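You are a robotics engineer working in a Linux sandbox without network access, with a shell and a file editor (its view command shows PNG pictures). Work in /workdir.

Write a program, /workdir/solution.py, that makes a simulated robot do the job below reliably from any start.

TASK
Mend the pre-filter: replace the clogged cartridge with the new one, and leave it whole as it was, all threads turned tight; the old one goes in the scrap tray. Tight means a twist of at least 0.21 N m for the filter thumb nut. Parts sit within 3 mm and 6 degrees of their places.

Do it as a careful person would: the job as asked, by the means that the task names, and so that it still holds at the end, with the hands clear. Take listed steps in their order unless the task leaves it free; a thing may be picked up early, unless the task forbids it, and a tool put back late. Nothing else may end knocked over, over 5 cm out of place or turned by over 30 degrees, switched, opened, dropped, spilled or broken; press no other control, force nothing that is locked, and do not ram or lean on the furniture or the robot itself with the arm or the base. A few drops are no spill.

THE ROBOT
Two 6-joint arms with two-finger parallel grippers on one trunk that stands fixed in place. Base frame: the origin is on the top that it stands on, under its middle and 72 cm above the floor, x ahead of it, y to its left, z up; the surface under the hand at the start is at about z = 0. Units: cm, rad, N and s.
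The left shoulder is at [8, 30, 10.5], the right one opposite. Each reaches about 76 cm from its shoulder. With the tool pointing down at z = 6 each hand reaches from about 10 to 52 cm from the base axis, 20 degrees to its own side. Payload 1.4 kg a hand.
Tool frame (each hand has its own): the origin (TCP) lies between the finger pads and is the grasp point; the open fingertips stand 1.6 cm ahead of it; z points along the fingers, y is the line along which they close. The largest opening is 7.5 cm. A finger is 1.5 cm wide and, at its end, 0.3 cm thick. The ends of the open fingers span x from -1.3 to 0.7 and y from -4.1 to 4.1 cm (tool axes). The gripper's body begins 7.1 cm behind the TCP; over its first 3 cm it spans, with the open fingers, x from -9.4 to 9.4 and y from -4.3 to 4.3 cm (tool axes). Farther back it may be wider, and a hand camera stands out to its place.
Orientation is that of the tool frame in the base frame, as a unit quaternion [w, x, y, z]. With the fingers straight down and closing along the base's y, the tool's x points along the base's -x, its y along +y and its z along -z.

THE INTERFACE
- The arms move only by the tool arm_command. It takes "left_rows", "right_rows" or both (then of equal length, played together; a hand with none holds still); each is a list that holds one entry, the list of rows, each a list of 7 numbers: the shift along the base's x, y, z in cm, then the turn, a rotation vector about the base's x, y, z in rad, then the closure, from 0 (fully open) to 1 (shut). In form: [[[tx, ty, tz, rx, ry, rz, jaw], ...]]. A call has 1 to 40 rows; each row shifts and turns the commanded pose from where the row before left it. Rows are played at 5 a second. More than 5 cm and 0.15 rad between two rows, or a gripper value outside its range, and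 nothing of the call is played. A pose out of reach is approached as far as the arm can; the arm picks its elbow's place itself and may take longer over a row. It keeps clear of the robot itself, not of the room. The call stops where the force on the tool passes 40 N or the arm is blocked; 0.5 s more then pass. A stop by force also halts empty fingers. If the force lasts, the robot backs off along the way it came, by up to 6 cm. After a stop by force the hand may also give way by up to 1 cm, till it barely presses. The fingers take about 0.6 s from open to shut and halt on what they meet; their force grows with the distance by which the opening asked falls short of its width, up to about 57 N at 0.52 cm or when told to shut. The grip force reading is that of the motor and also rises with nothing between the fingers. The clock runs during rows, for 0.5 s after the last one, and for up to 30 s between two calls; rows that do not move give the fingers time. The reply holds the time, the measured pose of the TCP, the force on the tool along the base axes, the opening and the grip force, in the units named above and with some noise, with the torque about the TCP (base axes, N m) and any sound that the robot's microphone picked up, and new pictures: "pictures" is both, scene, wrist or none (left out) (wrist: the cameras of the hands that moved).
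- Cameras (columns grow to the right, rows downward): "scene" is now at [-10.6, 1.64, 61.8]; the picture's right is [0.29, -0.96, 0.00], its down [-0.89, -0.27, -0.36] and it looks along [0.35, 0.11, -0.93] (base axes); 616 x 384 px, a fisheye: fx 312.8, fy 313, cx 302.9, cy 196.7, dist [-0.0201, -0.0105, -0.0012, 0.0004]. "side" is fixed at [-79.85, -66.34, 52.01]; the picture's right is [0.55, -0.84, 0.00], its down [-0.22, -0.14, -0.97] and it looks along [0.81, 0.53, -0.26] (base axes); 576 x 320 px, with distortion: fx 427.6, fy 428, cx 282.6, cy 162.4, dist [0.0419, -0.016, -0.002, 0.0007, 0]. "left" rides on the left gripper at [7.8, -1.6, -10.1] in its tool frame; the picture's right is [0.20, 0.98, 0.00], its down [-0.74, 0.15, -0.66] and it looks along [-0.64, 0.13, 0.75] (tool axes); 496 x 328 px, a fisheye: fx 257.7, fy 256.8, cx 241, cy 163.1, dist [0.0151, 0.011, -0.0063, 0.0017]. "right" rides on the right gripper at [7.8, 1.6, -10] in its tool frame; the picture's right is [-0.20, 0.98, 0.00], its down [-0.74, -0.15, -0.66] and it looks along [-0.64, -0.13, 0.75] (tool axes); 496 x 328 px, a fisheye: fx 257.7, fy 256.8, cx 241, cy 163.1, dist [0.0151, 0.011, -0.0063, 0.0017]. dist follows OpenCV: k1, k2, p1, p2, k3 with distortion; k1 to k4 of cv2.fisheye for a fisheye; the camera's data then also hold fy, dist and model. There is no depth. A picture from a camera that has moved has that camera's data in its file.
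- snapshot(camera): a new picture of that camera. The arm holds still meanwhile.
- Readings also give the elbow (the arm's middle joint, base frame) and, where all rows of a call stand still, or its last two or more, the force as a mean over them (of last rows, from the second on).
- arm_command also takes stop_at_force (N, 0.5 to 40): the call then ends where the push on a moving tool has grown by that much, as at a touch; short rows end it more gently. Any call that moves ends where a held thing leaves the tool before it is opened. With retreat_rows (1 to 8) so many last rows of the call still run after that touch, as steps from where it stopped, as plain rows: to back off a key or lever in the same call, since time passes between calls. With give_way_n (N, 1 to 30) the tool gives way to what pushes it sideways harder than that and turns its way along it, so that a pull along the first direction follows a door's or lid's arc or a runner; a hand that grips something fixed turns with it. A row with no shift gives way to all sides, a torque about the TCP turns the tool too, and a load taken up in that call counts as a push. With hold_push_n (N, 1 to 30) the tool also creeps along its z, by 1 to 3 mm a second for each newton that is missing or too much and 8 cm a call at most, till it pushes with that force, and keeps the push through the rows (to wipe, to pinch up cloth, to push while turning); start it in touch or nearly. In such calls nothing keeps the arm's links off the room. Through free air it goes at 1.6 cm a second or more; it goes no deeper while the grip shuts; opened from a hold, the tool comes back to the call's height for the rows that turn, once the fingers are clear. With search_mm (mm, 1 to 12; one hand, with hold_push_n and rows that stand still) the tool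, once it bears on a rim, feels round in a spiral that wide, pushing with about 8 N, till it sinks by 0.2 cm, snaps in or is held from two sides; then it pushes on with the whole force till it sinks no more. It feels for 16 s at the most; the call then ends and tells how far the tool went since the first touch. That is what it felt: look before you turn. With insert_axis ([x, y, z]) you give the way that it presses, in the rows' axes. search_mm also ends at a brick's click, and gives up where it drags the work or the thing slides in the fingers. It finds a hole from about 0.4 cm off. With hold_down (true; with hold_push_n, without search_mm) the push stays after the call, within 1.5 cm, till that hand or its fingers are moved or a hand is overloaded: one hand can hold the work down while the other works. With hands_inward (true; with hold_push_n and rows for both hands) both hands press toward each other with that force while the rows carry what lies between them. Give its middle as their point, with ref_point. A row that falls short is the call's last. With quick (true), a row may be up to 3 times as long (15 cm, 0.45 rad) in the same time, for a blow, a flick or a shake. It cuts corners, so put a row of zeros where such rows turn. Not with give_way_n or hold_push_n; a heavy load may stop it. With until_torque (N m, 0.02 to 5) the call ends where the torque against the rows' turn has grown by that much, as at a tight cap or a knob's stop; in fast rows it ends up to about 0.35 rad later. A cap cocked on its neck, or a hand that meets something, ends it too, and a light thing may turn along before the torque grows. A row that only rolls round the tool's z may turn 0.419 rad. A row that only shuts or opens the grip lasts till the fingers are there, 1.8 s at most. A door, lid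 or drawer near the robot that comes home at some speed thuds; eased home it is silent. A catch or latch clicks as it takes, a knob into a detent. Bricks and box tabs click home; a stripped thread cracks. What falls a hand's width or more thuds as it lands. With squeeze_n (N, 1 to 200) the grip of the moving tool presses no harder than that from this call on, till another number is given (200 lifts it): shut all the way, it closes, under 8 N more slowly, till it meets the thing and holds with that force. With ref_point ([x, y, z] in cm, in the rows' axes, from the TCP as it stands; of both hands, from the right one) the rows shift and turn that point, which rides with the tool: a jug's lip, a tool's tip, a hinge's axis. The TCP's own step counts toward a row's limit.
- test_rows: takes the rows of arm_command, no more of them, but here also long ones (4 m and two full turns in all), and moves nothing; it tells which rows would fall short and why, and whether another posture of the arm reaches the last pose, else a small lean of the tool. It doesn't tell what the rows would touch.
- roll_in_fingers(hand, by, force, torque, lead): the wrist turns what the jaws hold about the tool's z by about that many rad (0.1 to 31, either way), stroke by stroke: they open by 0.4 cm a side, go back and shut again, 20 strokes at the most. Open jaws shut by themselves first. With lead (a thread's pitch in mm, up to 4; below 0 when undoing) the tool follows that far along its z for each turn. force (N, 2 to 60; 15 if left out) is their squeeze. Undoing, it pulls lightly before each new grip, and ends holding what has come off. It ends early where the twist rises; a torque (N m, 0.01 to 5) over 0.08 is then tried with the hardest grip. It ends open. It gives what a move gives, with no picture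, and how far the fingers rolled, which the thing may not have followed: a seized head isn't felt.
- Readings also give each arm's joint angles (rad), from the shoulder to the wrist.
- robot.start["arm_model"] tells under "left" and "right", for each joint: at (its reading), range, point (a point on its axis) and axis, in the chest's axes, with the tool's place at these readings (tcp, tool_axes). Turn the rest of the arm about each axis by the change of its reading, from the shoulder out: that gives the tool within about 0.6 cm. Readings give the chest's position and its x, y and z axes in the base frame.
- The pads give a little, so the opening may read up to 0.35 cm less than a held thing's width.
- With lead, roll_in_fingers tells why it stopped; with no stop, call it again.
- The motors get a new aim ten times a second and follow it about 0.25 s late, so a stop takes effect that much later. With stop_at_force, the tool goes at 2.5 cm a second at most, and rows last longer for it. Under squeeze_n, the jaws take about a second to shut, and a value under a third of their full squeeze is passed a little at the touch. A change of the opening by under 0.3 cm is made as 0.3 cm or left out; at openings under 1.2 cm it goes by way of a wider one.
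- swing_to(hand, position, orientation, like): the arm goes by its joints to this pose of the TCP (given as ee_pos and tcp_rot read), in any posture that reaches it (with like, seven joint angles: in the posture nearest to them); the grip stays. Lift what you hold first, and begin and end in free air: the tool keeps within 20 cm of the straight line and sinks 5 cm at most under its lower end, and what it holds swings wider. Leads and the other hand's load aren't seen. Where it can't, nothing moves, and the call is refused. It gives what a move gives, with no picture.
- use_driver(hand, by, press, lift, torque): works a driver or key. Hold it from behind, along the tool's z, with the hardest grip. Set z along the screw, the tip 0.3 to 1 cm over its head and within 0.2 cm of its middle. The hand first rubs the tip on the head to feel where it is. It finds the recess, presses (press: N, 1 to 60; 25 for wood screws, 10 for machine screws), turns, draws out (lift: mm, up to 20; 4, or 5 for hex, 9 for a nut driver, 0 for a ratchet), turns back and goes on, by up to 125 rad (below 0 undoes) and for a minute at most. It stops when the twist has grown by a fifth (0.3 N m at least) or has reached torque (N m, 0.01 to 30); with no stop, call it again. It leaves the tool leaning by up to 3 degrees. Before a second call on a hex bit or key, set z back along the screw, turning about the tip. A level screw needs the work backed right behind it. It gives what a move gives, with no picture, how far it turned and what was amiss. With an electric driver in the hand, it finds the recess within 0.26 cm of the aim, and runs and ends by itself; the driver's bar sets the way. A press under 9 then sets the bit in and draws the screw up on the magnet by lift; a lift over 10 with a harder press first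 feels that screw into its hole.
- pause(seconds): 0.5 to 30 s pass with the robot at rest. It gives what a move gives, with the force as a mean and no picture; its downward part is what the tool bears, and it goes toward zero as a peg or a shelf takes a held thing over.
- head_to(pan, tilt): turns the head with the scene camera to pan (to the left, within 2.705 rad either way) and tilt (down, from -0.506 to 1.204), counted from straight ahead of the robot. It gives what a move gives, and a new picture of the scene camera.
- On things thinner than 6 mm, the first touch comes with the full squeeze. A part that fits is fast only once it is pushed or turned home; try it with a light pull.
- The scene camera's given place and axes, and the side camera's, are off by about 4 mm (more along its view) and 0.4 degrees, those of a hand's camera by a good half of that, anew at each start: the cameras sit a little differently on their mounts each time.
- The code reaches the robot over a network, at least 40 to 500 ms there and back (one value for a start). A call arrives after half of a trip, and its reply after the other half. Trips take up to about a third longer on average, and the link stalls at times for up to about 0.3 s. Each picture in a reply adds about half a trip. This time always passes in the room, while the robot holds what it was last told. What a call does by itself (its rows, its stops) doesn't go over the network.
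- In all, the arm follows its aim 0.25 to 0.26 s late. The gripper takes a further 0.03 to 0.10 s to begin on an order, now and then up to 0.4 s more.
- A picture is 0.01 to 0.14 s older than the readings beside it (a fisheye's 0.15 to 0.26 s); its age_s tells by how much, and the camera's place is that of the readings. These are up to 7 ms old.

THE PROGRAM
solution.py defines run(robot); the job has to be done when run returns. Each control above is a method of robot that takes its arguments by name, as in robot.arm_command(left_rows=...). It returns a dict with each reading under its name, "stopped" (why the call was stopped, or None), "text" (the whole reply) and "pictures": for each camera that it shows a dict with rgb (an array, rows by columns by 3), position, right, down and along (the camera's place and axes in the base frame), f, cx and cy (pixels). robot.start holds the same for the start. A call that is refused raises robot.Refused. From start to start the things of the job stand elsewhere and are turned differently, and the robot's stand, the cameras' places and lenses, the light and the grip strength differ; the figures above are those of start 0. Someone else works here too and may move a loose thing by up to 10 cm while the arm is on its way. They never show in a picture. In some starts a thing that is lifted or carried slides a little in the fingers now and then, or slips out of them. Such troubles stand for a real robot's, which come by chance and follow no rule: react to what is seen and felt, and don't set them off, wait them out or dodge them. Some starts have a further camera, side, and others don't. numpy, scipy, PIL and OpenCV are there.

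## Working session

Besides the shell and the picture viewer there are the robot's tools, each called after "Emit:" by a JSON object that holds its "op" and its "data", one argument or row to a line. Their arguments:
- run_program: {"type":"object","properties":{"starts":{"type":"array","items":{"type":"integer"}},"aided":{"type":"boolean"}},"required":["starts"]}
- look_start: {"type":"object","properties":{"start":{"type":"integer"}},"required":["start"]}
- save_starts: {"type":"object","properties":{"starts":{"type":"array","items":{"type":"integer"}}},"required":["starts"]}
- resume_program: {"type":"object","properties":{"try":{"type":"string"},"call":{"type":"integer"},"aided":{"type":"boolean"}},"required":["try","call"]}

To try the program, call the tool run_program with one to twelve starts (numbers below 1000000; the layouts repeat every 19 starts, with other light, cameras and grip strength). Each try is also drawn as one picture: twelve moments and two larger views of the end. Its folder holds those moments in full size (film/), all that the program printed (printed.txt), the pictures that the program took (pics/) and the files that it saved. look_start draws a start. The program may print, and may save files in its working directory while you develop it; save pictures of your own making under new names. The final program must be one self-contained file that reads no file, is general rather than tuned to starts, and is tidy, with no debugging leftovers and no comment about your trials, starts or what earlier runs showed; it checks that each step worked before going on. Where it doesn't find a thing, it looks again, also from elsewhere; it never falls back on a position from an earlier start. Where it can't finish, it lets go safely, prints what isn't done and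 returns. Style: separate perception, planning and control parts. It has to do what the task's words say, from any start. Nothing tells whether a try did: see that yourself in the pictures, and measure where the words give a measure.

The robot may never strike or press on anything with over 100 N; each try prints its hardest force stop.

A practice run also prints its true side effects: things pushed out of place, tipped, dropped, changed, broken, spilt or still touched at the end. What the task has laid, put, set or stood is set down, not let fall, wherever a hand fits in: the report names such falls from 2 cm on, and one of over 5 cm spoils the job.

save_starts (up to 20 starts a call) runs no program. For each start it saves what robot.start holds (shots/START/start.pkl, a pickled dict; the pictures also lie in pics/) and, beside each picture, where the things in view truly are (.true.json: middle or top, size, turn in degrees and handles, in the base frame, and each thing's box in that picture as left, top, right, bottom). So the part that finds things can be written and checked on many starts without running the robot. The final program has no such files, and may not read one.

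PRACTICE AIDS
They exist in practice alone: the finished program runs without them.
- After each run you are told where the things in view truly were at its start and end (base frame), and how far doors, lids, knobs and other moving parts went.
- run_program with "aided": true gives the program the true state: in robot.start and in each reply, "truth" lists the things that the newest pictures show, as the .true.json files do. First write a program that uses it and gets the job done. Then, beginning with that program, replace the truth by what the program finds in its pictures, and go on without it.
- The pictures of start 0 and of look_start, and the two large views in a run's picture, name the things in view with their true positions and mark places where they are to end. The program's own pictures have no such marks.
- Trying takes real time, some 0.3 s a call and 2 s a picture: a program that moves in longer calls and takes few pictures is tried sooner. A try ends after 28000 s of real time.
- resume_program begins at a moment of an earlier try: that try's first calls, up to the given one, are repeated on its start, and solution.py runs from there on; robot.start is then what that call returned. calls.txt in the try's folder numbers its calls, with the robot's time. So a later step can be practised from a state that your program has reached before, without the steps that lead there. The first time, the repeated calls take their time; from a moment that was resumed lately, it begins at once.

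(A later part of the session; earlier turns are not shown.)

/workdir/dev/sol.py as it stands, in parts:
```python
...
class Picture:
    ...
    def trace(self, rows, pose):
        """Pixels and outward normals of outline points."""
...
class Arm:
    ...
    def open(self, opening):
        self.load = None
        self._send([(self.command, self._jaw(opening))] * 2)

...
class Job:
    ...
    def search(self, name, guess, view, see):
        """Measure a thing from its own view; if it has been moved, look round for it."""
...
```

```bash
cd /workdir; grep -n 'mount cover' runs/031_start66/trace.txt; awk '/mount cover/{p=1} p' runs/031_start66/trace.txt | grep -v 'test_rows\|snapshot\|fit r' | sed 's/^ *//; s/ -> None//' | cut -c1-170 | awk '/pick cover/{q=1} q' | head -28; cat > tmp/a5.py <<'E'
import re,glob,collections,numpy as np,os
D=collections.defaultdict(list)
for d in sorted(glob.glob('runs/0*')):
    if int(d[5:8])<17: continue
    f=d+'/trace.txt' if os.path.exists(d+'/trace.txt') else d+'/printed.txt'
    part=None
    for l in open(f):
        m=re.match(r'== #\d+ t=\S+ mount (.*)',l)
        if m: part=m.group(1).strip()
        m=re.search(r'slide_down .* rest (\S+)',l)
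        if m: D[part].append((float(m.group(1)),d[5:].replace('_start','/')))
for p,v in D.items():
    a=np.array([x for x,_ in v]); print(p,len(a),np.percentile(a,[0,10,50,90]).round(1),' '.join(f'{x}({f})' for x,f in sorted(v)[::-1][:7]))
E
python tmp/a5.py
```

```text
112:== #235 t=416.8 mount cover
#284 t=500.2 pick cover ([15.18 13.89  9.6 ] 4.30) [0.04 0.01 2.21] w 5.61
#287 t=508.5 locate_filter  [15.3  13.76  0.  ] true [15.4 13.5  0. ]
#290 t=512.4 feel [15.21 13.91 16.11] 0.74 1.00 -> False moved [-0.43 -0.54 -6.28] F [1.2, -1.8, 1.5] w 5.61
#291 peck level 7.3 off [ 0.12 -0.99] drift [ 0.04 -0.89] F [1.5, -2.2, 1.4] w 5.61
#291 t=514.4 trim [15.21 13.91 15.37] err [-0.75 -0.48  0.27] F 1.4 bias [ 1.18  3.77 -5.32  2.18 -1.96 -2.69]
#292 peck level -0.8 off [1.14 2.78] drift [ 0.67 -0.52] F [2.2, -0.7, 9.3] w 5.61
held fit d [0.45 0.04 0.01] turn [-0.44  0.44 -0.  ] s0.92 n102
#294 t=519.4 measure_grasp 0.03 [-0.01  0.02  2.14] w 5.61 vs truth(rel) [-0.91  1.92  0.54] mm tilt 1
#295 peck level -7.2 off [-0.9   0.01] drift [-0.2  -0.36] F [1.7, -2.0, 1.9] w 5.61
#297 t=524.7 feel [15.18 14.04 13.89] 2.66 1.20 -> True moved [ -0.66  -0.28 -13.06] F [2.3, -0.5, 6.0] w 5.61
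#298 t=525.9 rub [15.18 14.04 12.58] ([ 0.15 -0.26  0.  ]) h 10.50 sank -0.5 F -2.7
#300 t=528.3 feel [15.33 13.78 12.78] 1.55 1.20 -> True moved [-2.46  2.59 -8.05] F [0.9, -0.9, 12.1] w 5.61
#300 t=528.3 slide_down  rest 2.5 off [-1.08  1.05]
#303 t=531.8 release  ['clo', 'sea', 'bar', 'cov'] [32.32 42.41 -0.16]
#306 t=538.8 locate_part thumb nut [32.28 42.32 -0.13] vs truth(rel) [ 4.17 -1.72 -1.35] mm tilt 0
#310 t=546.7 settle [32.26 42.62  1.95] 0.12 err [ 0.   -0.57  0.53]
#311 t=548.5 shut 30.00 w 2.84
#323 t=564.4 feel [32.26 42.62  5.  ] 3.70 0.40 -> False moved [  3.31  -0.76 -34.67] F [-1.5, 2.2, 7.2] w 2.74
#326 t=567.8 release  ['clo', 'sea', 'bar', 'cov'] [32.45 44.56  0.  ]
#326 t=567.8 tip thumb nut (([32.26 42.62  1.95] [32.26 42.62  5.  ] [32.26 42.62  5.  ] [32.26 42.62  2.3 ])) -> True 1 ways
#332 t=582.7 locate_part thumb nut [32.4  43.72  0.  ] vs truth(rel) [ 2.38 -0.75  6.  ] mm tilt 90
>> upset nut (90, [32.3, 43.5, 1.4]) t 582.7
#335 t=587.1 locate_part thumb nut [32.41 43.63  0.  ] vs truth(rel) [ 2.47 -1.63  6.  ] mm tilt 90
#338 t=593.4 settle [32.41 43.63  1.97] 0.12 err [ 0.36 -0.3   0.45]
#339 t=595.2 shut 30.00 w 2.74
#345 t=602.3 feel [32.41 43.63  2.72] 1.90 0.40 -> True moved [ 0.33  0.12 -9.48] F [-0.3, -2.7, 8.0] w 2.74
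#348 t=605.6 release  ['clo', 'sea', 'bar', 'cov'] [32.36 44.76  0.21]
#348 t=605.6 tip thumb nut (([32.41 43.63  1.97] [32.41 43.63  2.72] [32.41 43.63  2.72] [32.41 43.63  1.82])) -> True 1 ways
new cartridge 47 [-0.2  0.2  0.4  0.6] 1.5(024/52) 1.1(024/53) 0.9(017/30) 0.8(017/20) 0.7(028/61) 0.6(028/63) 0.6(024/58)
seal 46 [-0.6 -0.4  0.   0.7] 1.7(028/64) 1.1(021/43) 1.1(020/43) 1.1(018/43) 0.7(018/39) 0.7(017/29) 0.6(028/63)
barrel 45 [-2.1 -2.  -1.5 -0.9] -0.2(024/43) -0.3(024/48) -0.4(028/64) -0.6(017/25) -0.9(028/67) -1.0(017/32) -1.1(017/37)
cover 51 [-0.6 -0.4  0.1  3.1] 3.3(024/55) 3.3(024/53) 3.3(017/25) 3.2(017/37) 3.1(024/52) 3.1(018/46) 2.9(028/63)
thumb nut 36 [-0.3 -0.2  0.1  0.4] 0.6(024/56) 0.5(028/60) 0.4(028/63) 0.4(028/62) 0.4(024/43) 0.4(018/46) 0.3(024/58)
cap 36 [0.9 1.1 1.3 1.5] 1.7(024/48) 1.7(017/24) 1.6(017/31) 1.5(028/62) 1.5(024/59) 1.5(024/51) 1.5(018/46)
```

```bash
cd /workdir; cp -r src dev/src_031; wc -l src/*.py; cat src/70_job.py
```

```text
  129 src/10_base.py
  305 src/20_shapes.py
  105 src/25_parts.py
  145 src/30_map.py
   84 src/35_see.py
  155 src/40_model.py
  236 src/50_plan.py
  258 src/60_arm.py
  654 src/70_job.py
 2071 total

# =============================================================================
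# The job
# =============================================================================

class Stop(NamedTuple):
    """Where a part is taken or left: the place of its underside, and the lift that frees it."""
    at: np.ndarray
    lift: float


class Awkward(Trouble):
    """No grip serves both where a part is and where it is to go."""


class Job:
    ATTEMPTS = 4
    HEAD_TILT = 1.2
    HOVER = 0.7                # a part waits so far over its gate, and is pressed as far on
    CLEAR = ROD_TOP + 0.8      # a part whose underside is so high is off the rod
    TIGHT = 0.30               # N m beyond the wrist's friction; 0.21 is asked for

    def __init__(self, robot):
        self.robot = robot
        self.table = TableMap()
        self.arms = [Arm(robot, side, self.table) for side in ("left", "right")]
        self.arm = self.model = None
        self.base = self.scrap_tray = None
        self.stack = [OLD, SEAL, BARREL, COVER, NUT, CAP]
        self.loose = {}        # poses of the parts that stand on the table
        self.held = None
        self.grasp = None      # pose of the held part in the tool's frame
        self.undone = 0.0      # angle by which the thumb nut is undone

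    def steps(self):
        yield "find the filter and the trays", self.survey
        yield "calibrate the arm", self.calibrate
        yield "take off the cap", partial(self.stow, CAP)
        yield "take off the thumb nut", self.take_off_nut
        for part in (COVER, BARREL, SEAL):
            yield f"take off the {part.name}", partial(self.stow, part)
        yield "put the clogged cartridge in the scrap tray", self.discard
        for part in (NEW, SEAL, BARREL, COVER, LOOSE_NUT):
            yield f"put on the {part.name}", partial(self.mount, part)
        yield "tighten the thumb nut", self.screw_down
        yield "put on the cap", partial(self.mount, CAP)
        yield "check the filter", self.check

    def attempt(self, step):
        """Do a step; after a failure, free the hand and try it again."""
        for count in range(1, self.ATTEMPTS + 1):
            try:
                if count > 1:
                    self.recover()
                return step()
            except (Trouble, self.robot.Refused):
                if count == self.ATTEMPTS:
                    raise

    # ---- looking ------------------------------------------------------------

    @property
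    def safe_height(self):
        if self.held:
            return max(SAFE_HEIGHT + self.held.grip, ROD_TOP + 0.6 + self.held.hang)
        return SAFE_HEIGHT + FINGER_REACH

    @property
    def held_pose(self):
        return self.arm.pose.then(self.grasp)

    @property
    def blockers(self):
        return [((replace(self.held.drum, solid=True),), self.held_pose)] if self.held else []

    def map_table(self, reply):
        limbs = [ball for arm in self.arms for ball in arm.model.limbs(arm.angles)]
        self.table.add(reply["pictures"]["scene"], limbs)

    def head_views(self):
        """Add pictures to the map, with the arms at different bearings; yields these."""
        self.map_table(self.robot.snapshot(camera="scene"))
        yield None
        for arm in self.arms:
            arm.resync()
        for outward, pan in ((0.0, 0.0), (PARKED, 0.0), (-0.8, 0.4), (PARKED, -0.4)):
            for arm in self.arms:
                self.park(arm, outward)
            self.map_table(self.robot.head_to(pan=pan, tilt=self.HEAD_TILT))
            yield outward

    def survey(self):
        """Find the things with the head camera; the arms move until they hide none."""
        base = blue_tray = scrap_tray = None
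        robot_feet = [np.zeros(3)] + [arm.model.foot for arm in self.arms]
        for outward in self.head_views():
            base = best_of([base, self.table.find_filter(self.stack)])
            taken = robot_feet + ([base.pose.at] if base else [])
            scrap_tray = best_of([scrap_tray, self.table.find_scrap_tray(taken)])
            blue_tray = base and self.table.find_blue_tray(base.pose.at)
            if blue_tray is not None and scrap_tray and outward == PARKED:
                break
        else:
            raise Trouble("the filter and its two trays are not all in sight")
        self.base, self.scrap_tray = (upright(fit.pose.at * FLAT, fit.pose.yaw)
                                      for fit in (base, scrap_tray))
        self.loose[NEW] = Pose(blue_tray + BLUE_FLOOR * UP)
        self.arm = choose_arm(self.arms, self.base.at, (blue_tray, self.scrap_tray.at))
        self.model = self.arm.model

    def tightness(self, pose, point, opening):
        """How near the hand comes to other things, for work at a point."""
        things = [(drum, self.base.at) for drum in FILTER_BULK]
        things += [(part.drum, place.at) for part, place in self.loose.items()]
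        things.append((ARM_FOOT, self.model.foot))
        things = [thing for thing in things if norm((thing[1] - point) * FLAT) > 2]
        return crowding(self.table, things, pose, opening)

    def roomiest(self, poses, point, opening):
        """Tool poses for work at a point, those that keep clear of other things first."""
        return sorted(filter(None, poses),
                      key=lambda pose: int(self.tightness(pose, point, opening) / 0.7))

    def look(self, point, height, pitch=0.0, aside=(-1.0, 0.0), turns=TURNS):
        """A picture of a point, or None if the arm cannot get a view of it."""
        views = [vantage(self.model, point, height, turn, pitch, aside) for turn in turns]
        for pose in self.roomiest(views, point, self.arm.width):
            way = self.arm.route(pose, self.safe_height)
            if self.arm.allows(way):
                self.arm.follow(way)
                return self.arm.picture(self.shoot())
        return None

    def shoot(self):
        data = self.arm.shoot()
        if self.arm.wood is None:
            self.arm.wood = 1.0
            self.arm.wood = self.arm.picture(data).colour(self.table.wood_near(self.base.at, 25))
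        return data

    def search(self, name, guess, view, see):
        """Measure a thing from its own view; if it has been moved, look round for it."""
        for _ in range(4):
            picture = view(guess.at)
            pose = picture and see(picture, guess=guess, radius=NEAR)
            if pose:
                return pose
            pose = picture and see(picture, guess=guess, radius=FAR)
            for point in lookouts(self.model, guess.at):
                if pose:
                    break
                picture = self.look(point, self.safe_height + 3)
                there = guess.moved((point - guess.at) * FLAT)
                pose = picture and see(picture, guess=there, radius=FAR)
            if not pose:
                break
            guess = pose.moved((guess.at[2] - pose.at[2]) * UP)
        raise Trouble(f"the {name} was not found")

    def calibrate(self):
        """Correct the arm's model from views of the filter."""
        def see(picture, guess, radius):
            fit = see_landmark(picture, self.stack, guess, radius + 2)
            return fit and upright(fit.pose.at * FLAT, fit.pose.yaw)

        def view(point):
            return self.look(point + COVER_MIDDLE * UP, 20.5, 0.2)

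        landmark, sightings = self.base.at, []
        self.base = self.search("filter", self.base, view, see)
        for height, turn, pitch, aside in CALIBRATION_VIEWS:
            if not self.look(self.base.at + COVER_MIDDLE * UP, height, pitch, aside, [turn]):
                continue
            self.model.fit_mount(self.arm.data, self.arm.width, self.arm.wood)
            picture = self.arm.picture(self.arm.data)
            fit = see_landmark(picture, self.stack, self.base, NEAR)
            if fit:
                sightings.append(self.model.sighting(self.arm.angles, picture, fit, COVER_MIDDLE))
                place, misfit = self.model.calibrate(sightings, landmark)
                self.base = upright(place, fit.pose.yaw)
        if len(sightings) < 5 or misfit > 0.22:
            raise Trouble("the views of the filter do not agree")

    def view_filter(self, point):
        aside = (-2.0, self.held.drum.radius + 3.0 if self.held else 0.0)
        return self.look(point + COVER_MIDDLE * UP, self.safe_height, aside=aside)

    def locate_filter(self):
        """Measure the filter anew; unless it has moved, the earlier measures still count.

        Past a tall part in the hand, the view only tells whether it has moved.
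        """
        def see(picture, **where):
            return see_filter(picture, self.stack, blockers=self.blockers, **where)

        seen = self.search("filter", self.base, self.view_filter, see)
        weight, error = (0.0, 1.0) if self.held and self.held.tall else (0.4, 0.45)
        self.base = self.base.toward(seen, weight if norm(seen.at - self.base.at) < error else 1.0)

    def in_the_open(self, point):
        return (norm((point - self.base.at) * FLAT) > 9
                and not self.table.read(self.table.large, point))

    def locate_part(self, part):
        height = max(10.5, part.height + 5)
        self.loose[part] = self.search(
            part.name, self.loose[part],
            lambda point: self.look(point + part.height / 2 * UP, height, aside=(0.0, 0.0)),
            partial(see_loose, part=part, possible=self.in_the_open))

    def locate_scrap_tray(self):
        self.scrap_tray = self.search(
            "scrap tray", self.scrap_tray,
            lambda point: self.look(point, self.safe_height, aside=(0.0, 0.0)),
            lambda picture, **where: see_scrap_tray(picture, blockers=self.blockers, **where))

    def measure_grasp(self, unsure):
        """Look at the held part, whose depth in the fingers is known to within `unsure`."""
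        picture = self.arm.picture(self.arm.shoot(), between_fingers=self.held is not BARREL)
        pose = see_held(picture, self.held, self.held_pose, unsure)
        if pose:
            self.grasp = self.arm.pose.inverse().then(pose)

    # ---- carrying -----------------------------------------------------------

    def park(self, arm, outward=PARKED):
        bearing = outward if arm.side == "left" else -outward
        arm.follow(arm.route(parking(arm.model, bearing), SAFE_HEIGHT + FINGER_REACH))

    def on_rod(self, part):
        return Stop(self.base.at + part.seat * UP, self.CLEAR - part.seat)

    def free_spot(self, part, suits=lambda point: True):
        self.map_table(self.robot.snapshot(camera="scene"))
        return Stop(choose_spot(self.model, self.table, part, self.base.at, self.loose, suits), 3.0)

    def in_scrap_tray(self, farther):
        outward = heading(self.model.bearing(self.scrap_tray.at))
        return Stop(self.scrap_tray.at * FLAT + farther * outward + SCRAP_FLOOR * UP, 3.0)

    def stance(self, part, stop, pitch):
        """A yaw at which the tool can work at a stop with that pitch, or None."""
        bearing = self.model.bearing(stop.at)
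        poses = [Pose(stop.at + part.grip * UP, tool_axes(bearing + turn, pitch)) for turn in TURNS]
        for low in self.roomiest(poses, stop.at, part.opening):
            high, pressed = low.moved(stop.lift * UP), low.moved(-2 * UP - 0.6 * heading(bearing))
            if (reachable(self.model, (low, high.moved(0.5 * UP))) and self.arm.allows(
                    self.arm.route(high, self.safe_height) + straight(high, pressed))):
                return bearing + wrap(tool_yaw(low.axes) - bearing)
        return None

    def grip_axes(self, part, source, target, pitches):
        """The first of these grips that serves at both stops."""
        for pitch in pitches:
            if self.stance(part, target, pitch) is not None:
                yaw = self.stance(part, source, pitch)
                if yaw is not None:
                    return tool_axes(yaw, pitch)
        raise Awkward(f"the arm cannot carry the {part.name} to its place")

    def holding(self, point, yaw):
        """The tool's pose that has the held part upright at a point."""
        return upright(point, yaw).then(self.grasp.inverse())

    def holding_yaw(self, stop):
        yaw = self.stance(self.held, stop, tool_pitch(self.grasp.axes.T))
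        if yaw is None:
            raise Trouble(f"the arm cannot bring the {self.held.name} to its place")
        return yaw

    def reach_down(self, part, goal):
        """From a view of a part to the pose that takes it; whether the hand got there."""
        arm = self.arm
        arm.follow(arm.route(goal.moved((2.5 if part.tall else 1.0) * UP)), part.opening)
        arm.move(goal, step=0.3)
        arm.settle(goal, 0.12, tries=4, upright=1.0)
        return -part.leeway < arm.pose.at[2] - goal.at[2] < 0.35

    def pick(self, part, target, pitches=None):
        """Take a part from the rod or the table, with a grip that suits its target."""
        for _ in range(3):
            if part in self.stack:
                self.locate_filter()
                source, grip = self.on_rod(part), part.grip
            else:
                self.locate_part(part)
                source, grip = Stop(self.loose[part].at, 3.0), part.grip - 0.15
            axes = self.grip_axes(part, source, target,
                                  pitches or PITCHES[PITCHES.index(part.pitch):])
            goal = Pose(source.at + grip * UP - part.bite * axes[:, 2] * FLAT, axes)
            if self.take(part, source, goal):
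                return
        raise Trouble(f"the fingers missed the {part.name}")

    def take(self, part, source, goal):
        """Shut the fingers at a pose and lift the part; whether they got it."""
        if not self.reach_down(part, goal):
            return False
        self.arm.shut(part.squeeze)
        if abs(self.arm.width - part.width) > 0.45:
            self.arm.open(part.opening)
            return False
        self.lift(part, source, goal)
        return True

    def lift(self, part, source, goal):
        arm, tool = self.arm, self.arm.pose
        pose = upright(source.at, tool_yaw(tool.axes))
        middle = pose.inner(tool.at)[1] * pose.axes[:, 1]
        self.held, self.grasp = part, tool.inverse().then(pose.moved(middle))
        arm.load = arm.width
        if part in self.stack:
            self.stack.remove(part)
        self.loose.pop(part, None)
        lifted = goal.moved(source.lift * UP)
        start = tool.toward(lifted, min(1.0, 2.0 / source.lift))
        arm.follow(straight(tool, start, 0.4) + straight(start, lifted, 1.0), free=False)
        if lifted.at[2] - arm.pose.at[2] > 0.7 and arm.push < -6:
            arm.move(tool, step=0.3, free=False)
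            self.release()
            raise Stuck(f"the {part.name} is stuck")

    def release(self):
        part, pose = self.held, self.held_pose
        self.arm.relax()
        self.arm.open(part.opening)
        self.held = None
        if norm((pose.at - self.base.at) * FLAT) < 1.0:
            self.stack.append(part)
        else:
            self.loose[part] = Pose(pose.at * (1, 1, abs(pose.at[2]) < 0.45))
        self.arm.move(raised_to(self.model, self.arm.pose, pose.at[2] + part.height + 3.5))

    def set_down(self, stop):
        arm = self.arm
        hover = self.holding(stop.at + 1.6 * UP, self.holding_yaw(stop))
        arm.follow(arm.route(hover, self.safe_height))
        if not arm.feel(hover, 3.6, 0.4):
            raise Trouble(f"nothing bears the {self.held.name}")
        self.release()

    def stow(self, part):
        if part in self.stack:
            spot = self.free_spot(part)
            self.pick(part, spot)
            self.set_down(spot)

    def discarded(self):
        room = SCRAP_TRAY.width / 2 - CARTRIDGE.radius
        return (OLD in self.loose
                and np.abs(self.scrap_tray.inner(self.loose[OLD].at)[:2]).max() < room)

    def discard(self):
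        if not self.discarded():
            self.pick(OLD, self.in_scrap_tray(0.0))
            self.locate_scrap_tray()
            self.set_down(self.in_scrap_tray(-1.5))
        self.locate_scrap_tray()
        if not self.discarded():
            raise Trouble("the clogged cartridge is not in the scrap tray")

    def recover(self):
        """Free the hand: set down what it holds, or note where it has lost it."""
        arm, part = self.arm, self.held
        if arm is None:
            return
        arm.relax()
        last = self.held_pose.at if part else None
        over_rod = part and norm((last - self.base.at) * FLAT) < 1.5
        if arm.load:
            if over_rod and last[2] < self.CLEAR:
                arm.move(arm.goal.moved((self.CLEAR - last[2]) * UP), step=0.5, free=False)
            self.set_down(self.free_spot(part))
            return
        arm.open(part.opening if part else max(arm.width + 2, NUT.opening))
        if part:
            self.held = None
            self.loose[part] = Pose(last * FLAT)
            if over_rod and (last[2] < ROD_TOP or self.sits_on_rod(part)):
                del self.loose[part]
                self.stack.append(part)

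    def sits_on_rod(self, part):
        picture = self.view_filter(self.base.at)
        return picture and see_part(picture, part, self.base.moved(part.seat * UP), 0.5, 0.3)

    # ---- after a fall -------------------------------------------------------

    def right(self, part):
        """See that a flat part does not stand on its edge, nor the cover upside down."""
        for _ in range(8):
            self.locate_part(part)
            pose = self.loose[part]
            if pose.tilt > 1:
                self.tip(part, ways_to_lay_flat(self.model, part, pose))
            elif part is not COVER or not shows_spigot(self.arm.picture(self.arm.data), pose):
                return
            elif not self.tip(part, self.room_to_stand_up(pose.at)):
                self.shift(part, self.free_spot(part, self.room_to_stand_up))
        raise Trouble(f"the {part.name} cannot be laid right side up")

    def room_to_stand_up(self, point):
        """The ways to stand up the cover at a point that keep clear, the roomiest first."""
        def tightness(way):
            return max(self.tightness(pose, point, COVER.opening) for pose in way[::3])

        return [way for way in sorted(ways_to_stand_up(self.model, point), key=tightness)
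                if tightness(way) < 1.5 and reachable(self.model, way)]

    def tip(self, part, ways):
        """Tip a part by the first of these ways that the arm allows; whether there is one."""
        arm = self.arm
        for grip, lifted, tipped, lowered in ways:
            if arm.allows(arm.route(grip) + straight(lifted, tipped) + [lowered.moved(-UP)]):
                source = Stop(self.loose[part].at * FLAT, lifted.at[2] - grip.at[2])
                if self.take(part, source, grip):
                    arm.move(tipped)
                    arm.feel(tipped, tipped.at[2] - lowered.at[2] + 1.0, 0.4)
                    self.release()
                return True
        return False

    # ---- assembling ---------------------------------------------------------

    def shift(self, part, spot):
        self.pick(part, spot, PITCHES + INWARD_PITCHES)
        self.set_down(spot)

    def fetch(self, part):
        """Take a loose part for the rod; one that stands awkwardly is first moved."""
        if part.flat:
            self.right(part)
        try:
            self.pick(part, self.on_rod(part))
        except Awkward:
            self.shift(part, self.free_spot(part))
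            self.pick(part, self.on_rod(part))

    def mount(self, part):
        if part.tall:
            self.locate_filter()
        self.fetch(part)
        if part is BARREL:
            self.measure_grasp(0.1)
        self.locate_filter()
        self.arm.heard = ""
        yaw = self.holding_yaw(self.on_rod(part))
        self.find_hole(yaw, self.gauge(yaw))
        self.slide_down()
        if part is CAP:
            self.press_home()
        self.base = self.base.moved(0.3 * (self.held_pose.at - self.base.at) * FLAT)
        self.release()

    @property
    def level(self):
        """Height of the held part over its gate."""
        return self.held_pose.at[2] - self.held.gate

    def waiting(self, yaw):
        """The tool's pose that has the held part just over its gate."""
        return self.holding(self.base.at + (self.held.gate + self.HOVER) * UP, yaw)

    def gauge(self, yaw):
        """Rest the held part on its gate, beside its hole; gives the hand's drift on the way."""
        arm, part = self.arm, self.held
        over = self.holding(self.base.at + self.CLEAR * UP, yaw)
        arm.follow(arm.route(over))
        if arm.feel(over, self.CLEAR - part.gate - self.HOVER, 1.0) and self.level > 1.2:
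            raise Trouble(f"something is in the way of the {part.name}")
        arm.trim(self.waiting(yaw))
        for side in (1, -1):
            aim = self.waiting(yaw).moved(0.35 * side * heading(yaw + np.pi / 2))
            arm.peck(aim, 2 * self.HOVER + 0.2)
            if self.level > -0.55:
                drift = (arm.pose.at - aim.at) * FLAT
                self.regauge()
                return drift
        raise Trouble(f"the {part.name} does not touch the filter")

    def regauge(self):
        """The held part rests on its gate, which tells how deep it lies in the fingers."""
        arm = self.arm
        self.grasp = arm.pose.inverse().then(self.held_pose.moved(-self.level * UP))
        arm.move(arm.goal.moved((arm.pose.at[2] + self.HOVER - arm.goal.at[2]) * UP),
                 step=0.4, free=False)
        if self.held is not BARREL:
            self.measure_grasp(0.03)

    def find_hole(self, yaw, drift):
        """Try the likeliest places in turn till the held part sinks through its gate."""
        arm, misses = self.arm, []
        for _ in range(26):
            centred = self.waiting(yaw)
            probe = next_probe([miss - centred.at for miss in misses], yaw, self.held.scatter)
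            aim = centred.moved(probe - drift)
            arm.peck(aim, 2 * self.HOVER)
            if self.level < -0.3:
                return
            misses.append(arm.pose.at)
            if norm((arm.pose.at - centred.at - probe) * FLAT) > 0.15:
                misses.append(centred.at + probe)
            drift = (drift + (arm.pose.at - aim.at) * FLAT) / 2
            if self.level > 0.25:
                self.regauge()
                misses = []
        raise Trouble(f"the {self.held.name} does not go onto the rod")

    def slide_down(self):
        """Lower the held part to its seat; where it catches, work it about till it sinks."""
        arm, part, line = self.arm, self.held, self.arm.goal
        for offsets in sweep_patterns(tool_yaw(line.axes)):
            arm.feel(arm.goal, arm.goal.then(self.grasp).at[2] - part.seat + 0.5, 1.2)
            if self.held_pose.at[2] < part.seat + 0.35:
                return
            arm.rub(line.moved((arm.pose.at[2] - line.at[2]) * UP), offsets)
        raise Trouble(f"the {part.name} does not reach its seat")

    def press_home(self):
        arm, touching = self.arm, self.arm.goal
        for depth in np.arange(0.2, 1.9, 0.3):
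            snapped = "snap" in arm.heard
            arm.move(touching.moved(-depth * UP), step=0.15, free=False)
            if snapped:
                return
        if "snap" not in arm.heard:
            raise Trouble("the cap did not snap on")

    # ---- the thumb nut ------------------------------------------------------

    def nut_point(self, further=0.0):
        """Where the TCP goes to turn the nut, once it is undone by that angle more."""
        rise = np.clip(self.undone + further, 0, FULL_THREAD) * THREAD_PITCH / (2 * np.pi)
        return self.base.at + (NUT.seat + rise + 1.85) * UP

    def reach_nut(self):
        """Put the open fingers round the nut; gives their yaw and its limits."""
        self.locate_filter()
        point, bearing = self.nut_point(), self.model.bearing(self.base.at)
        yaw = self.stance(NUT, Stop(point - NUT.grip * UP, 0.5), 0.0)
        if yaw is None or not self.reach_down(NUT, Pose(point, tool_axes(yaw))):
            raise Trouble("the hand cannot stand upright over the thumb nut")
        limits = []
        for sign in (-1, 1):
            ends = bearing + sign * np.arange(1.75, sign * (yaw - bearing), -0.2)
            ways = ((end, roll(point, yaw, end + sign * 0.08)) for end in ends)
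            limits.append(next((end for end, way in ways if reachable(self.model, way)
                                and self.arm.allows(way)), yaw))
        if limits[1] - limits[0] < 0.8:
            raise Trouble("there is no room to turn the thumb nut")
        return yaw, *limits

    def check_nut_grip(self):
        if abs(self.arm.width - NUT.width) > 0.45:
            raise Trouble("the fingers missed the thumb nut")

    def unscrew(self):
        yaw, low, high = self.reach_nut()
        while self.undone < 1.12 * FULL_THREAD:
            point, end = self.nut_point(), self.nut_point(high - low)
            self.arm.stroke(roll(point, yaw, low), roll(point, low, high, end[2] - point[2]),
                            NUT.opening, 15 if self.undone else 30)
            self.check_nut_grip()
            yaw, self.undone = high, self.undone + high - low
        self.arm.open(NUT.opening)
        self.stack[-1], self.undone = LOOSE_NUT, FULL_THREAD

    def take_off_nut(self):
        if NUT in self.stack:
            self.unscrew()
        try:
            self.stow(LOOSE_NUT)
        except Stuck:
            self.stack[-1], self.undone = NUT, FULL_THREAD / 2
            raise

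    def screw_down(self):
        arm = self.arm
        yaw, low, high = self.reach_nut()
        middle, slack_tries = (low + high) / 2, 0
        while self.undone > -FULL_THREAD and slack_tries < 4:
            point, end = self.nut_point(), self.nut_point(low - high)
            pace = 0.38 if self.undone > 2 * np.pi else 0.13
            arm.stroke(roll(point, yaw, high),
                       roll(point - 0.1 * UP, high, low, end[2] - point[2], pace),
                       NUT.opening, 18, until_torque=0.15)
            yaw = middle + wrap(tool_yaw(arm.pose.axes) - middle)
            self.undone -= high - yaw
            if not arm.stopped:
                self.check_nut_grip()
                continue
            tight, yaw = self.tighten(yaw, middle + 0.35)
            if tight:
                arm.relax()
                arm.open(NUT.opening)
                self.stack[-1] = NUT
                return
            self.undone, slack_tries = self.undone - 0.7, slack_tries + 1
        raise Trouble("the thumb nut does not get tight")

    def tighten(self, yaw, first):
        """Turn on in small steps till the twist is high enough; gives that and the yaw.

        The hand presses down meanwhile, so that the filter does not turn along.
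        """
        arm, point = self.arm, self.nut_point()

        def twist_at(yaw, press):
            arm.follow([Pose(point - press * UP, tool_axes(yaw))] * 2, free=False)
            return arm.twist

        arm.stroke(roll(point, yaw, first), [], NUT.opening)
        arm.settle(Pose(point, tool_axes(first)), 0.08, tries=3, upright=1.0)
        yaws = first - 0.025 * np.arange(1, 32)
        friction = np.mean([twist_at(yaw, 0.0) for yaw in yaws[:5]][1:])
        arm.shut(50)
        twists = []
        for yaw in yaws[5:]:
            twists.append(twist_at(yaw, 0.45) - friction)
            if len(twists) > 2 and np.mean(twists[-3:]) > self.TIGHT:
                return True, yaw
        return False, yaw

    # ---- the end ------------------------------------------------------------

    def check(self):
        self.locate_filter()
        for part in (COVER, CAP):
            if not self.sits_on_rod(part):
                raise Trouble(f"the {part.name} is not seen in its place")

    def leave(self):
        """Set down what the hand still holds, and take the hand away."""
        if self.arm:
            self.recover()
            self.park(self.arm)


def run(robot):
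    job = Job(robot)
    steps = list(job.steps())
    for index, (name, step) in enumerate(steps):
        try:
            job.attempt(step)
        except (Trouble, robot.Refused) as trouble:
            print(f"Could not {name}: {trouble}.")
            print("Not done:", "; ".join(name for name, _ in steps[index:]))
            break
    else:
        print("The filter is whole and tight, with the new cartridge in it.")
    try:
        job.attempt(job.leave)
    except (Trouble, robot.Refused) as trouble:
        print(f"The hand could not be taken away: {trouble}.")
```

```bash
cd /workdir; cat src/60_arm.py
```

```text
# =============================================================================
# Control: one arm
# =============================================================================

class Slipped(Trouble):
    """The held part has left the fingers."""


class Stuck(Trouble):
    """A part does not come off."""


class Arm:
    """Moves a soft arm to true poses, leading each joint by its friction."""

    FRICTION = np.array([6, 10, 16, 11, 8, 7]) * 1e-3
    WRIST_LAG = np.array([0, 0, 0, 0.09, 0.09, 0.09])
    SAGGING = np.array([0, 1, 1, 1, 0, 0])
    ROW_TIME = 0.2
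    TOUCH = 3.5                # friction alone reads as less of a push

    def __init__(self, robot, side, table):
        self.robot, self.side, self.table = robot, side, table
        self.model = ArmModel(robot.start, side)
        self.reply = robot.start
        self.read = self.model.angles_of(robot.start)
        self.planned = self.read           # where the last move was to end
        self.command = self.model.as_read(self.read)
        self.friction = self.FRICTION.copy()
        self.play, self.lead, self.bias = np.zeros((3, 6))
        self.jaw = 0.0
        self.load = None       # width of what the fingers hold
        self.wood = None       # the table's colour in the hand camera
        self.data = None       # its latest picture
        self.stopped = None
        self.heard = ""

    @property
    def angles(self):
        return self.read - self.play

    @property
    def pose(self):
        return self.model.pose(self.angles)

    @property
    def goal(self):
        return self.model.pose(self.planned)

    @property
    def width(self):
        return self.reply[self.side + "_grip_width"]

    @property
    def twist(self):
        return self.reply[self.side + "_ft_torque"][2]

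    @property
    def push(self):
        return self.reply[self.side + "_contact_force"][2]

    def _take(self, reply, way=()):
        """Keep the readings, and track where each joint lies in its backlash."""
        read = self.model.angles_of(reply)
        play = np.clip(self.play + read - self.read, -BACKLASH, BACKLASH)
        if len(way) > 2:
            driven = self.play
            for step in np.diff(way, axis=0):
                driven = np.clip(driven + step, -BACKLASH, BACKLASH)
            play = np.where(np.ptp(way, axis=0) > 0.008, driven, play)
        self.reply, self.read, self.play = reply, read, play
        self.heard += "".join(line for line in reply["text"].splitlines()
                              if line.startswith("heard"))

    def _rows(self, aims, longest=(4.8, 0.145)):
        """Rows from the last command through (pose as read, jaw) aims, and where they end.

        The robot rounds each row, so the rows are rounded here and the rest carried on.
        """
        rows, last = [], self.command
        for pose, jaw in aims:
            sizes = norm(pose.at - last.at), norm(rotvec(pose.axes @ last.axes.T))
            for left in range(max(1, int(np.ceil(np.divide(sizes, longest).max()))), 0, -1):
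                shift = np.round((pose.at - last.at) / left, 2)
                turn = np.round(rotvec(pose.axes @ last.axes.T) / left, 3)
                rows.append(np.r_[shift, turn, jaw].tolist())
                last = Pose(last.at + shift, rot(turn) @ last.axes)
        return rows, last

    def _send(self, aims, way=(), **options):
        rows, end = self._rows(aims, (14, 0.44)) if options.get("quick") else self._rows(aims)
        for first in range(0, len(rows), 40):
            reply = self.robot.arm_command(
                **{self.side + "_rows": [rows[first:first + 40]]}, **options)
            short = "as far as the arm can" in reply["text"]
            if reply["stopped"] or short:
                break
        self.command, self.jaw = end, aims[-1][1]
        self.planned = way[-1] if len(way) else self.planned
        self.stopped = reply["stopped"]
        self._take(reply, () if self.stopped or short else way)
        if self.stopped or short:
            self.resync()
        if self.load and self.width < self.load - 0.6:
            self.load = None
            raise Slipped("the part slipped out of the fingers")
        if short:
            raise Trouble("the arm cannot get there")
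        if self.stopped and "until_torque" not in options:
            raise Trouble(f"the arm was stopped: {self.stopped}")

    def resync(self):
        """Make the command what the arm reads, so that it is known again."""
        self.command, self.lead = self.model.as_read(self.read), np.zeros(6)
        x, y, z, w = Rotation.from_matrix(self.command.axes).as_quat().tolist()
        try:
            self._take(self.robot.swing_to(hand=self.side, position=self.command.at.tolist(),
                                           orientation=[w, x, y, z]))
        except self.robot.Refused:
            pass
        self.planned = self.angles

    def _joint_way(self, poses):
        way = [self.planned]
        for pose in poses:
            way.append(self.model.solve(pose, way[-1])[0])
        return np.array(way)

    def _aims(self, way, jaw):
        """Aims that make the joints follow a way, ahead by friction and lag."""
        aims = []
        speeds = np.vstack([way[2:] - way[:-2], np.zeros(6)]) / (2 * self.ROW_TIME)
        for step, angles, speed in zip(np.diff(way, axis=0), way[1:], speeds):
            self.lead = np.clip(self.lead + step / 0.0015, -1, 1)
            ahead = self.bias + self.lead * (self.friction + BACKLASH) + speed * self.WRIST_LAG
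            aims.append((self.model.as_read(self.model.clipped(angles + ahead)), jaw))
        return aims

    def follow(self, poses, opening=None, free=True):
        """Go through true poses, one a row; in free air the joints' errors are learnt."""
        way = self._joint_way(poses)
        self._send(self._aims(way, self.jaw if opening is None else self._jaw(opening)), way)
        if free:
            error = (np.abs(way[-1] - way[0]) > 0.01) * np.clip(way[-1] - self.angles, -0.01, 0.01)
            self.bias = self.bias + 0.25 * error
            self.friction = np.clip(self.friction + 0.1 * error * self.lead,
                                    0.3 * self.FRICTION, 2.5 * self.FRICTION)

    def move(self, goal, step=2.5, **options):
        self.follow(straight(self.goal, goal, step), **options)

    def route(self, goal, height=None):
        """A way to a pose that keeps to a height, or to the present one."""
        return route(self.model, self.table, self.goal, goal, height or self.goal.at[2])

    def feel(self, start, depth, stride):
        """Go down from a pose in short legs; whether something held the tool back."""
        first = lag = max(self.pose.at[2] - start.at[2], 0.1)
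        for leg in legs(depth, stride):
            goal = start.moved(-leg * UP)
            self.move(goal, step=max(0.2, stride / 4), free=False)
            before, lag = max(lag, 0.1), self.pose.at[2] - goal.at[2]
            if self.push > self.TOUCH and lag > min(before + max(0.2, 0.3 * stride), first + 0.7):
                return True
        return False

    def peck(self, top, depth):
        """Go up to a pose and then down by `depth`, each joint always from the same side."""
        up = straight(self.goal, self.goal.moved((top.at[2] - self.goal.at[2]) * UP), 0.5)
        way = self._joint_way([*up, top, *straight(top, top.moved(-depth * UP), 0.3)])
        rising, falling = np.split(way, [len(up) + 1])
        wound = falling[0] - np.where(falling[-1] < falling[0] - 0.002, -0.012, 0.012)
        way = np.vstack([rising, wound, wound, falling[0], falling])
        self._send(self._aims(way, self.jaw), way)

    def rub(self, resting, offsets):
        """Lift off a resting pose to an offset, and sweep on with a light push till it sinks."""
        self.move(resting.moved(offsets[0] + 0.2 * UP), step=0.3, free=False)
        for offset in offsets[1:]:
            self.move(resting.moved(offset - 0.3 * UP), step=0.1, free=False)
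            if self.pose.at[2] < resting.at[2] - 0.15:
                break

    def trim(self, pose):
        """Come down to a pose in free air, and make up for all that the joints are off there."""
        self.peck(pose.moved(0.4 * UP), 0.4)
        self.bias = self.bias + self.SAGGING * np.clip(self.planned - self.angles, -0.02, 0.02)

    def allows(self, poses):
        """Whether the arm can follow these poses and keep clear of the robot."""
        way = self._joint_way(poses)[1:]
        way = way[np.unique(np.linspace(0, len(way) - 1, 38).round().astype(int))]
        rows, _ = self._rows([(self.model.as_read(angles), 0.0) for angles in way], (99, 9))
        try:
            reply = self.robot.test_rows(**{self.side + "_rows": [rows]})
        except self.robot.Refused:
            return False
        return "would fall short" not in reply["text"]

    def settle(self, goal, tolerance=0.06, tries=5, upright=0.3):
        """Creep up to a nearby pose, joint by joint; height counts by `upright`."""
        share, last = np.full(6, 0.8), np.zeros(6)
        for _ in range(tries):
            if norm((goal.at - self.pose.at) * (1, 1, upright)) < tolerance:
                break
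            error = self.model.solve(goal, self.angles)[0] - self.angles
            moving = np.abs(error) > 0.0012
            self.lead = np.sign(error) * moving
            share, last = np.where(moving & (self.lead == last), share + 0.15, 0.8), self.lead
            ahead = np.where(moving, error + self.lead * (share * self.friction + BACKLASH),
                             self.play)
            self._send([(self.model.as_read(self.angles + self.bias + ahead), self.jaw)])
            self.planned = self.angles

    def relax(self):
        """Stop pressing on whatever the tool touches."""
        self.lead = np.zeros(6)
        self._send([(self.model.as_read(self.read + self.bias), self.jaw)])
        self.planned = self.angles

    @staticmethod
    def _jaw(opening):
        return float(np.clip(1 - opening / 7.5, 0, 1))

    def open(self, opening):
        self.load = None
        self._send([(self.command, self._jaw(opening))] * 2)

    def shut(self, force):
        self._send([(self.command, 1.0)] * 2, squeeze_n=force)

    def stroke(self, back, forth, opening, force=None, **options):
        """Open and follow the poses `back`, then shut and follow the poses `forth`."""
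        way, jaw = self._joint_way(back), self._jaw(opening)
        self._send([(self.command, jaw)] + self._aims(way, jaw), way, quick=True)
        if forth:
            self._send([(self.command, 1.0)], squeeze_n=force)
            way = self._joint_way(forth)
            self._send(self._aims(way, 1.0), way, quick=True, **options)

    def shoot(self):
        self._send([(self.command, self.jaw)], pictures="wrist")
        self.data = self.reply["pictures"][self.side]
        return self.data

    def picture(self, data, between_fingers=False):
        """A hand picture, less what the fingers hide (of things between them, or beyond)."""
        tool = self.pose
        picture = Picture(data, tool.then(self.model.mount), self.wood)
        fingers = Fingers(self.width, np.zeros(3))
        corners = (FINGER_TIP[2:] + FINGER_ROOT if between_fingers
                   else FINGER_TIP + FINGER_ROOT + FINGER_BACK)
        for side in (-1, 1):
            picture.hide(tool.outer(fingers.corners(corners, side)), 1 if between_fingers else 2)
        picture.hide(tool.outer(HAND_BODY))
        return picture
```

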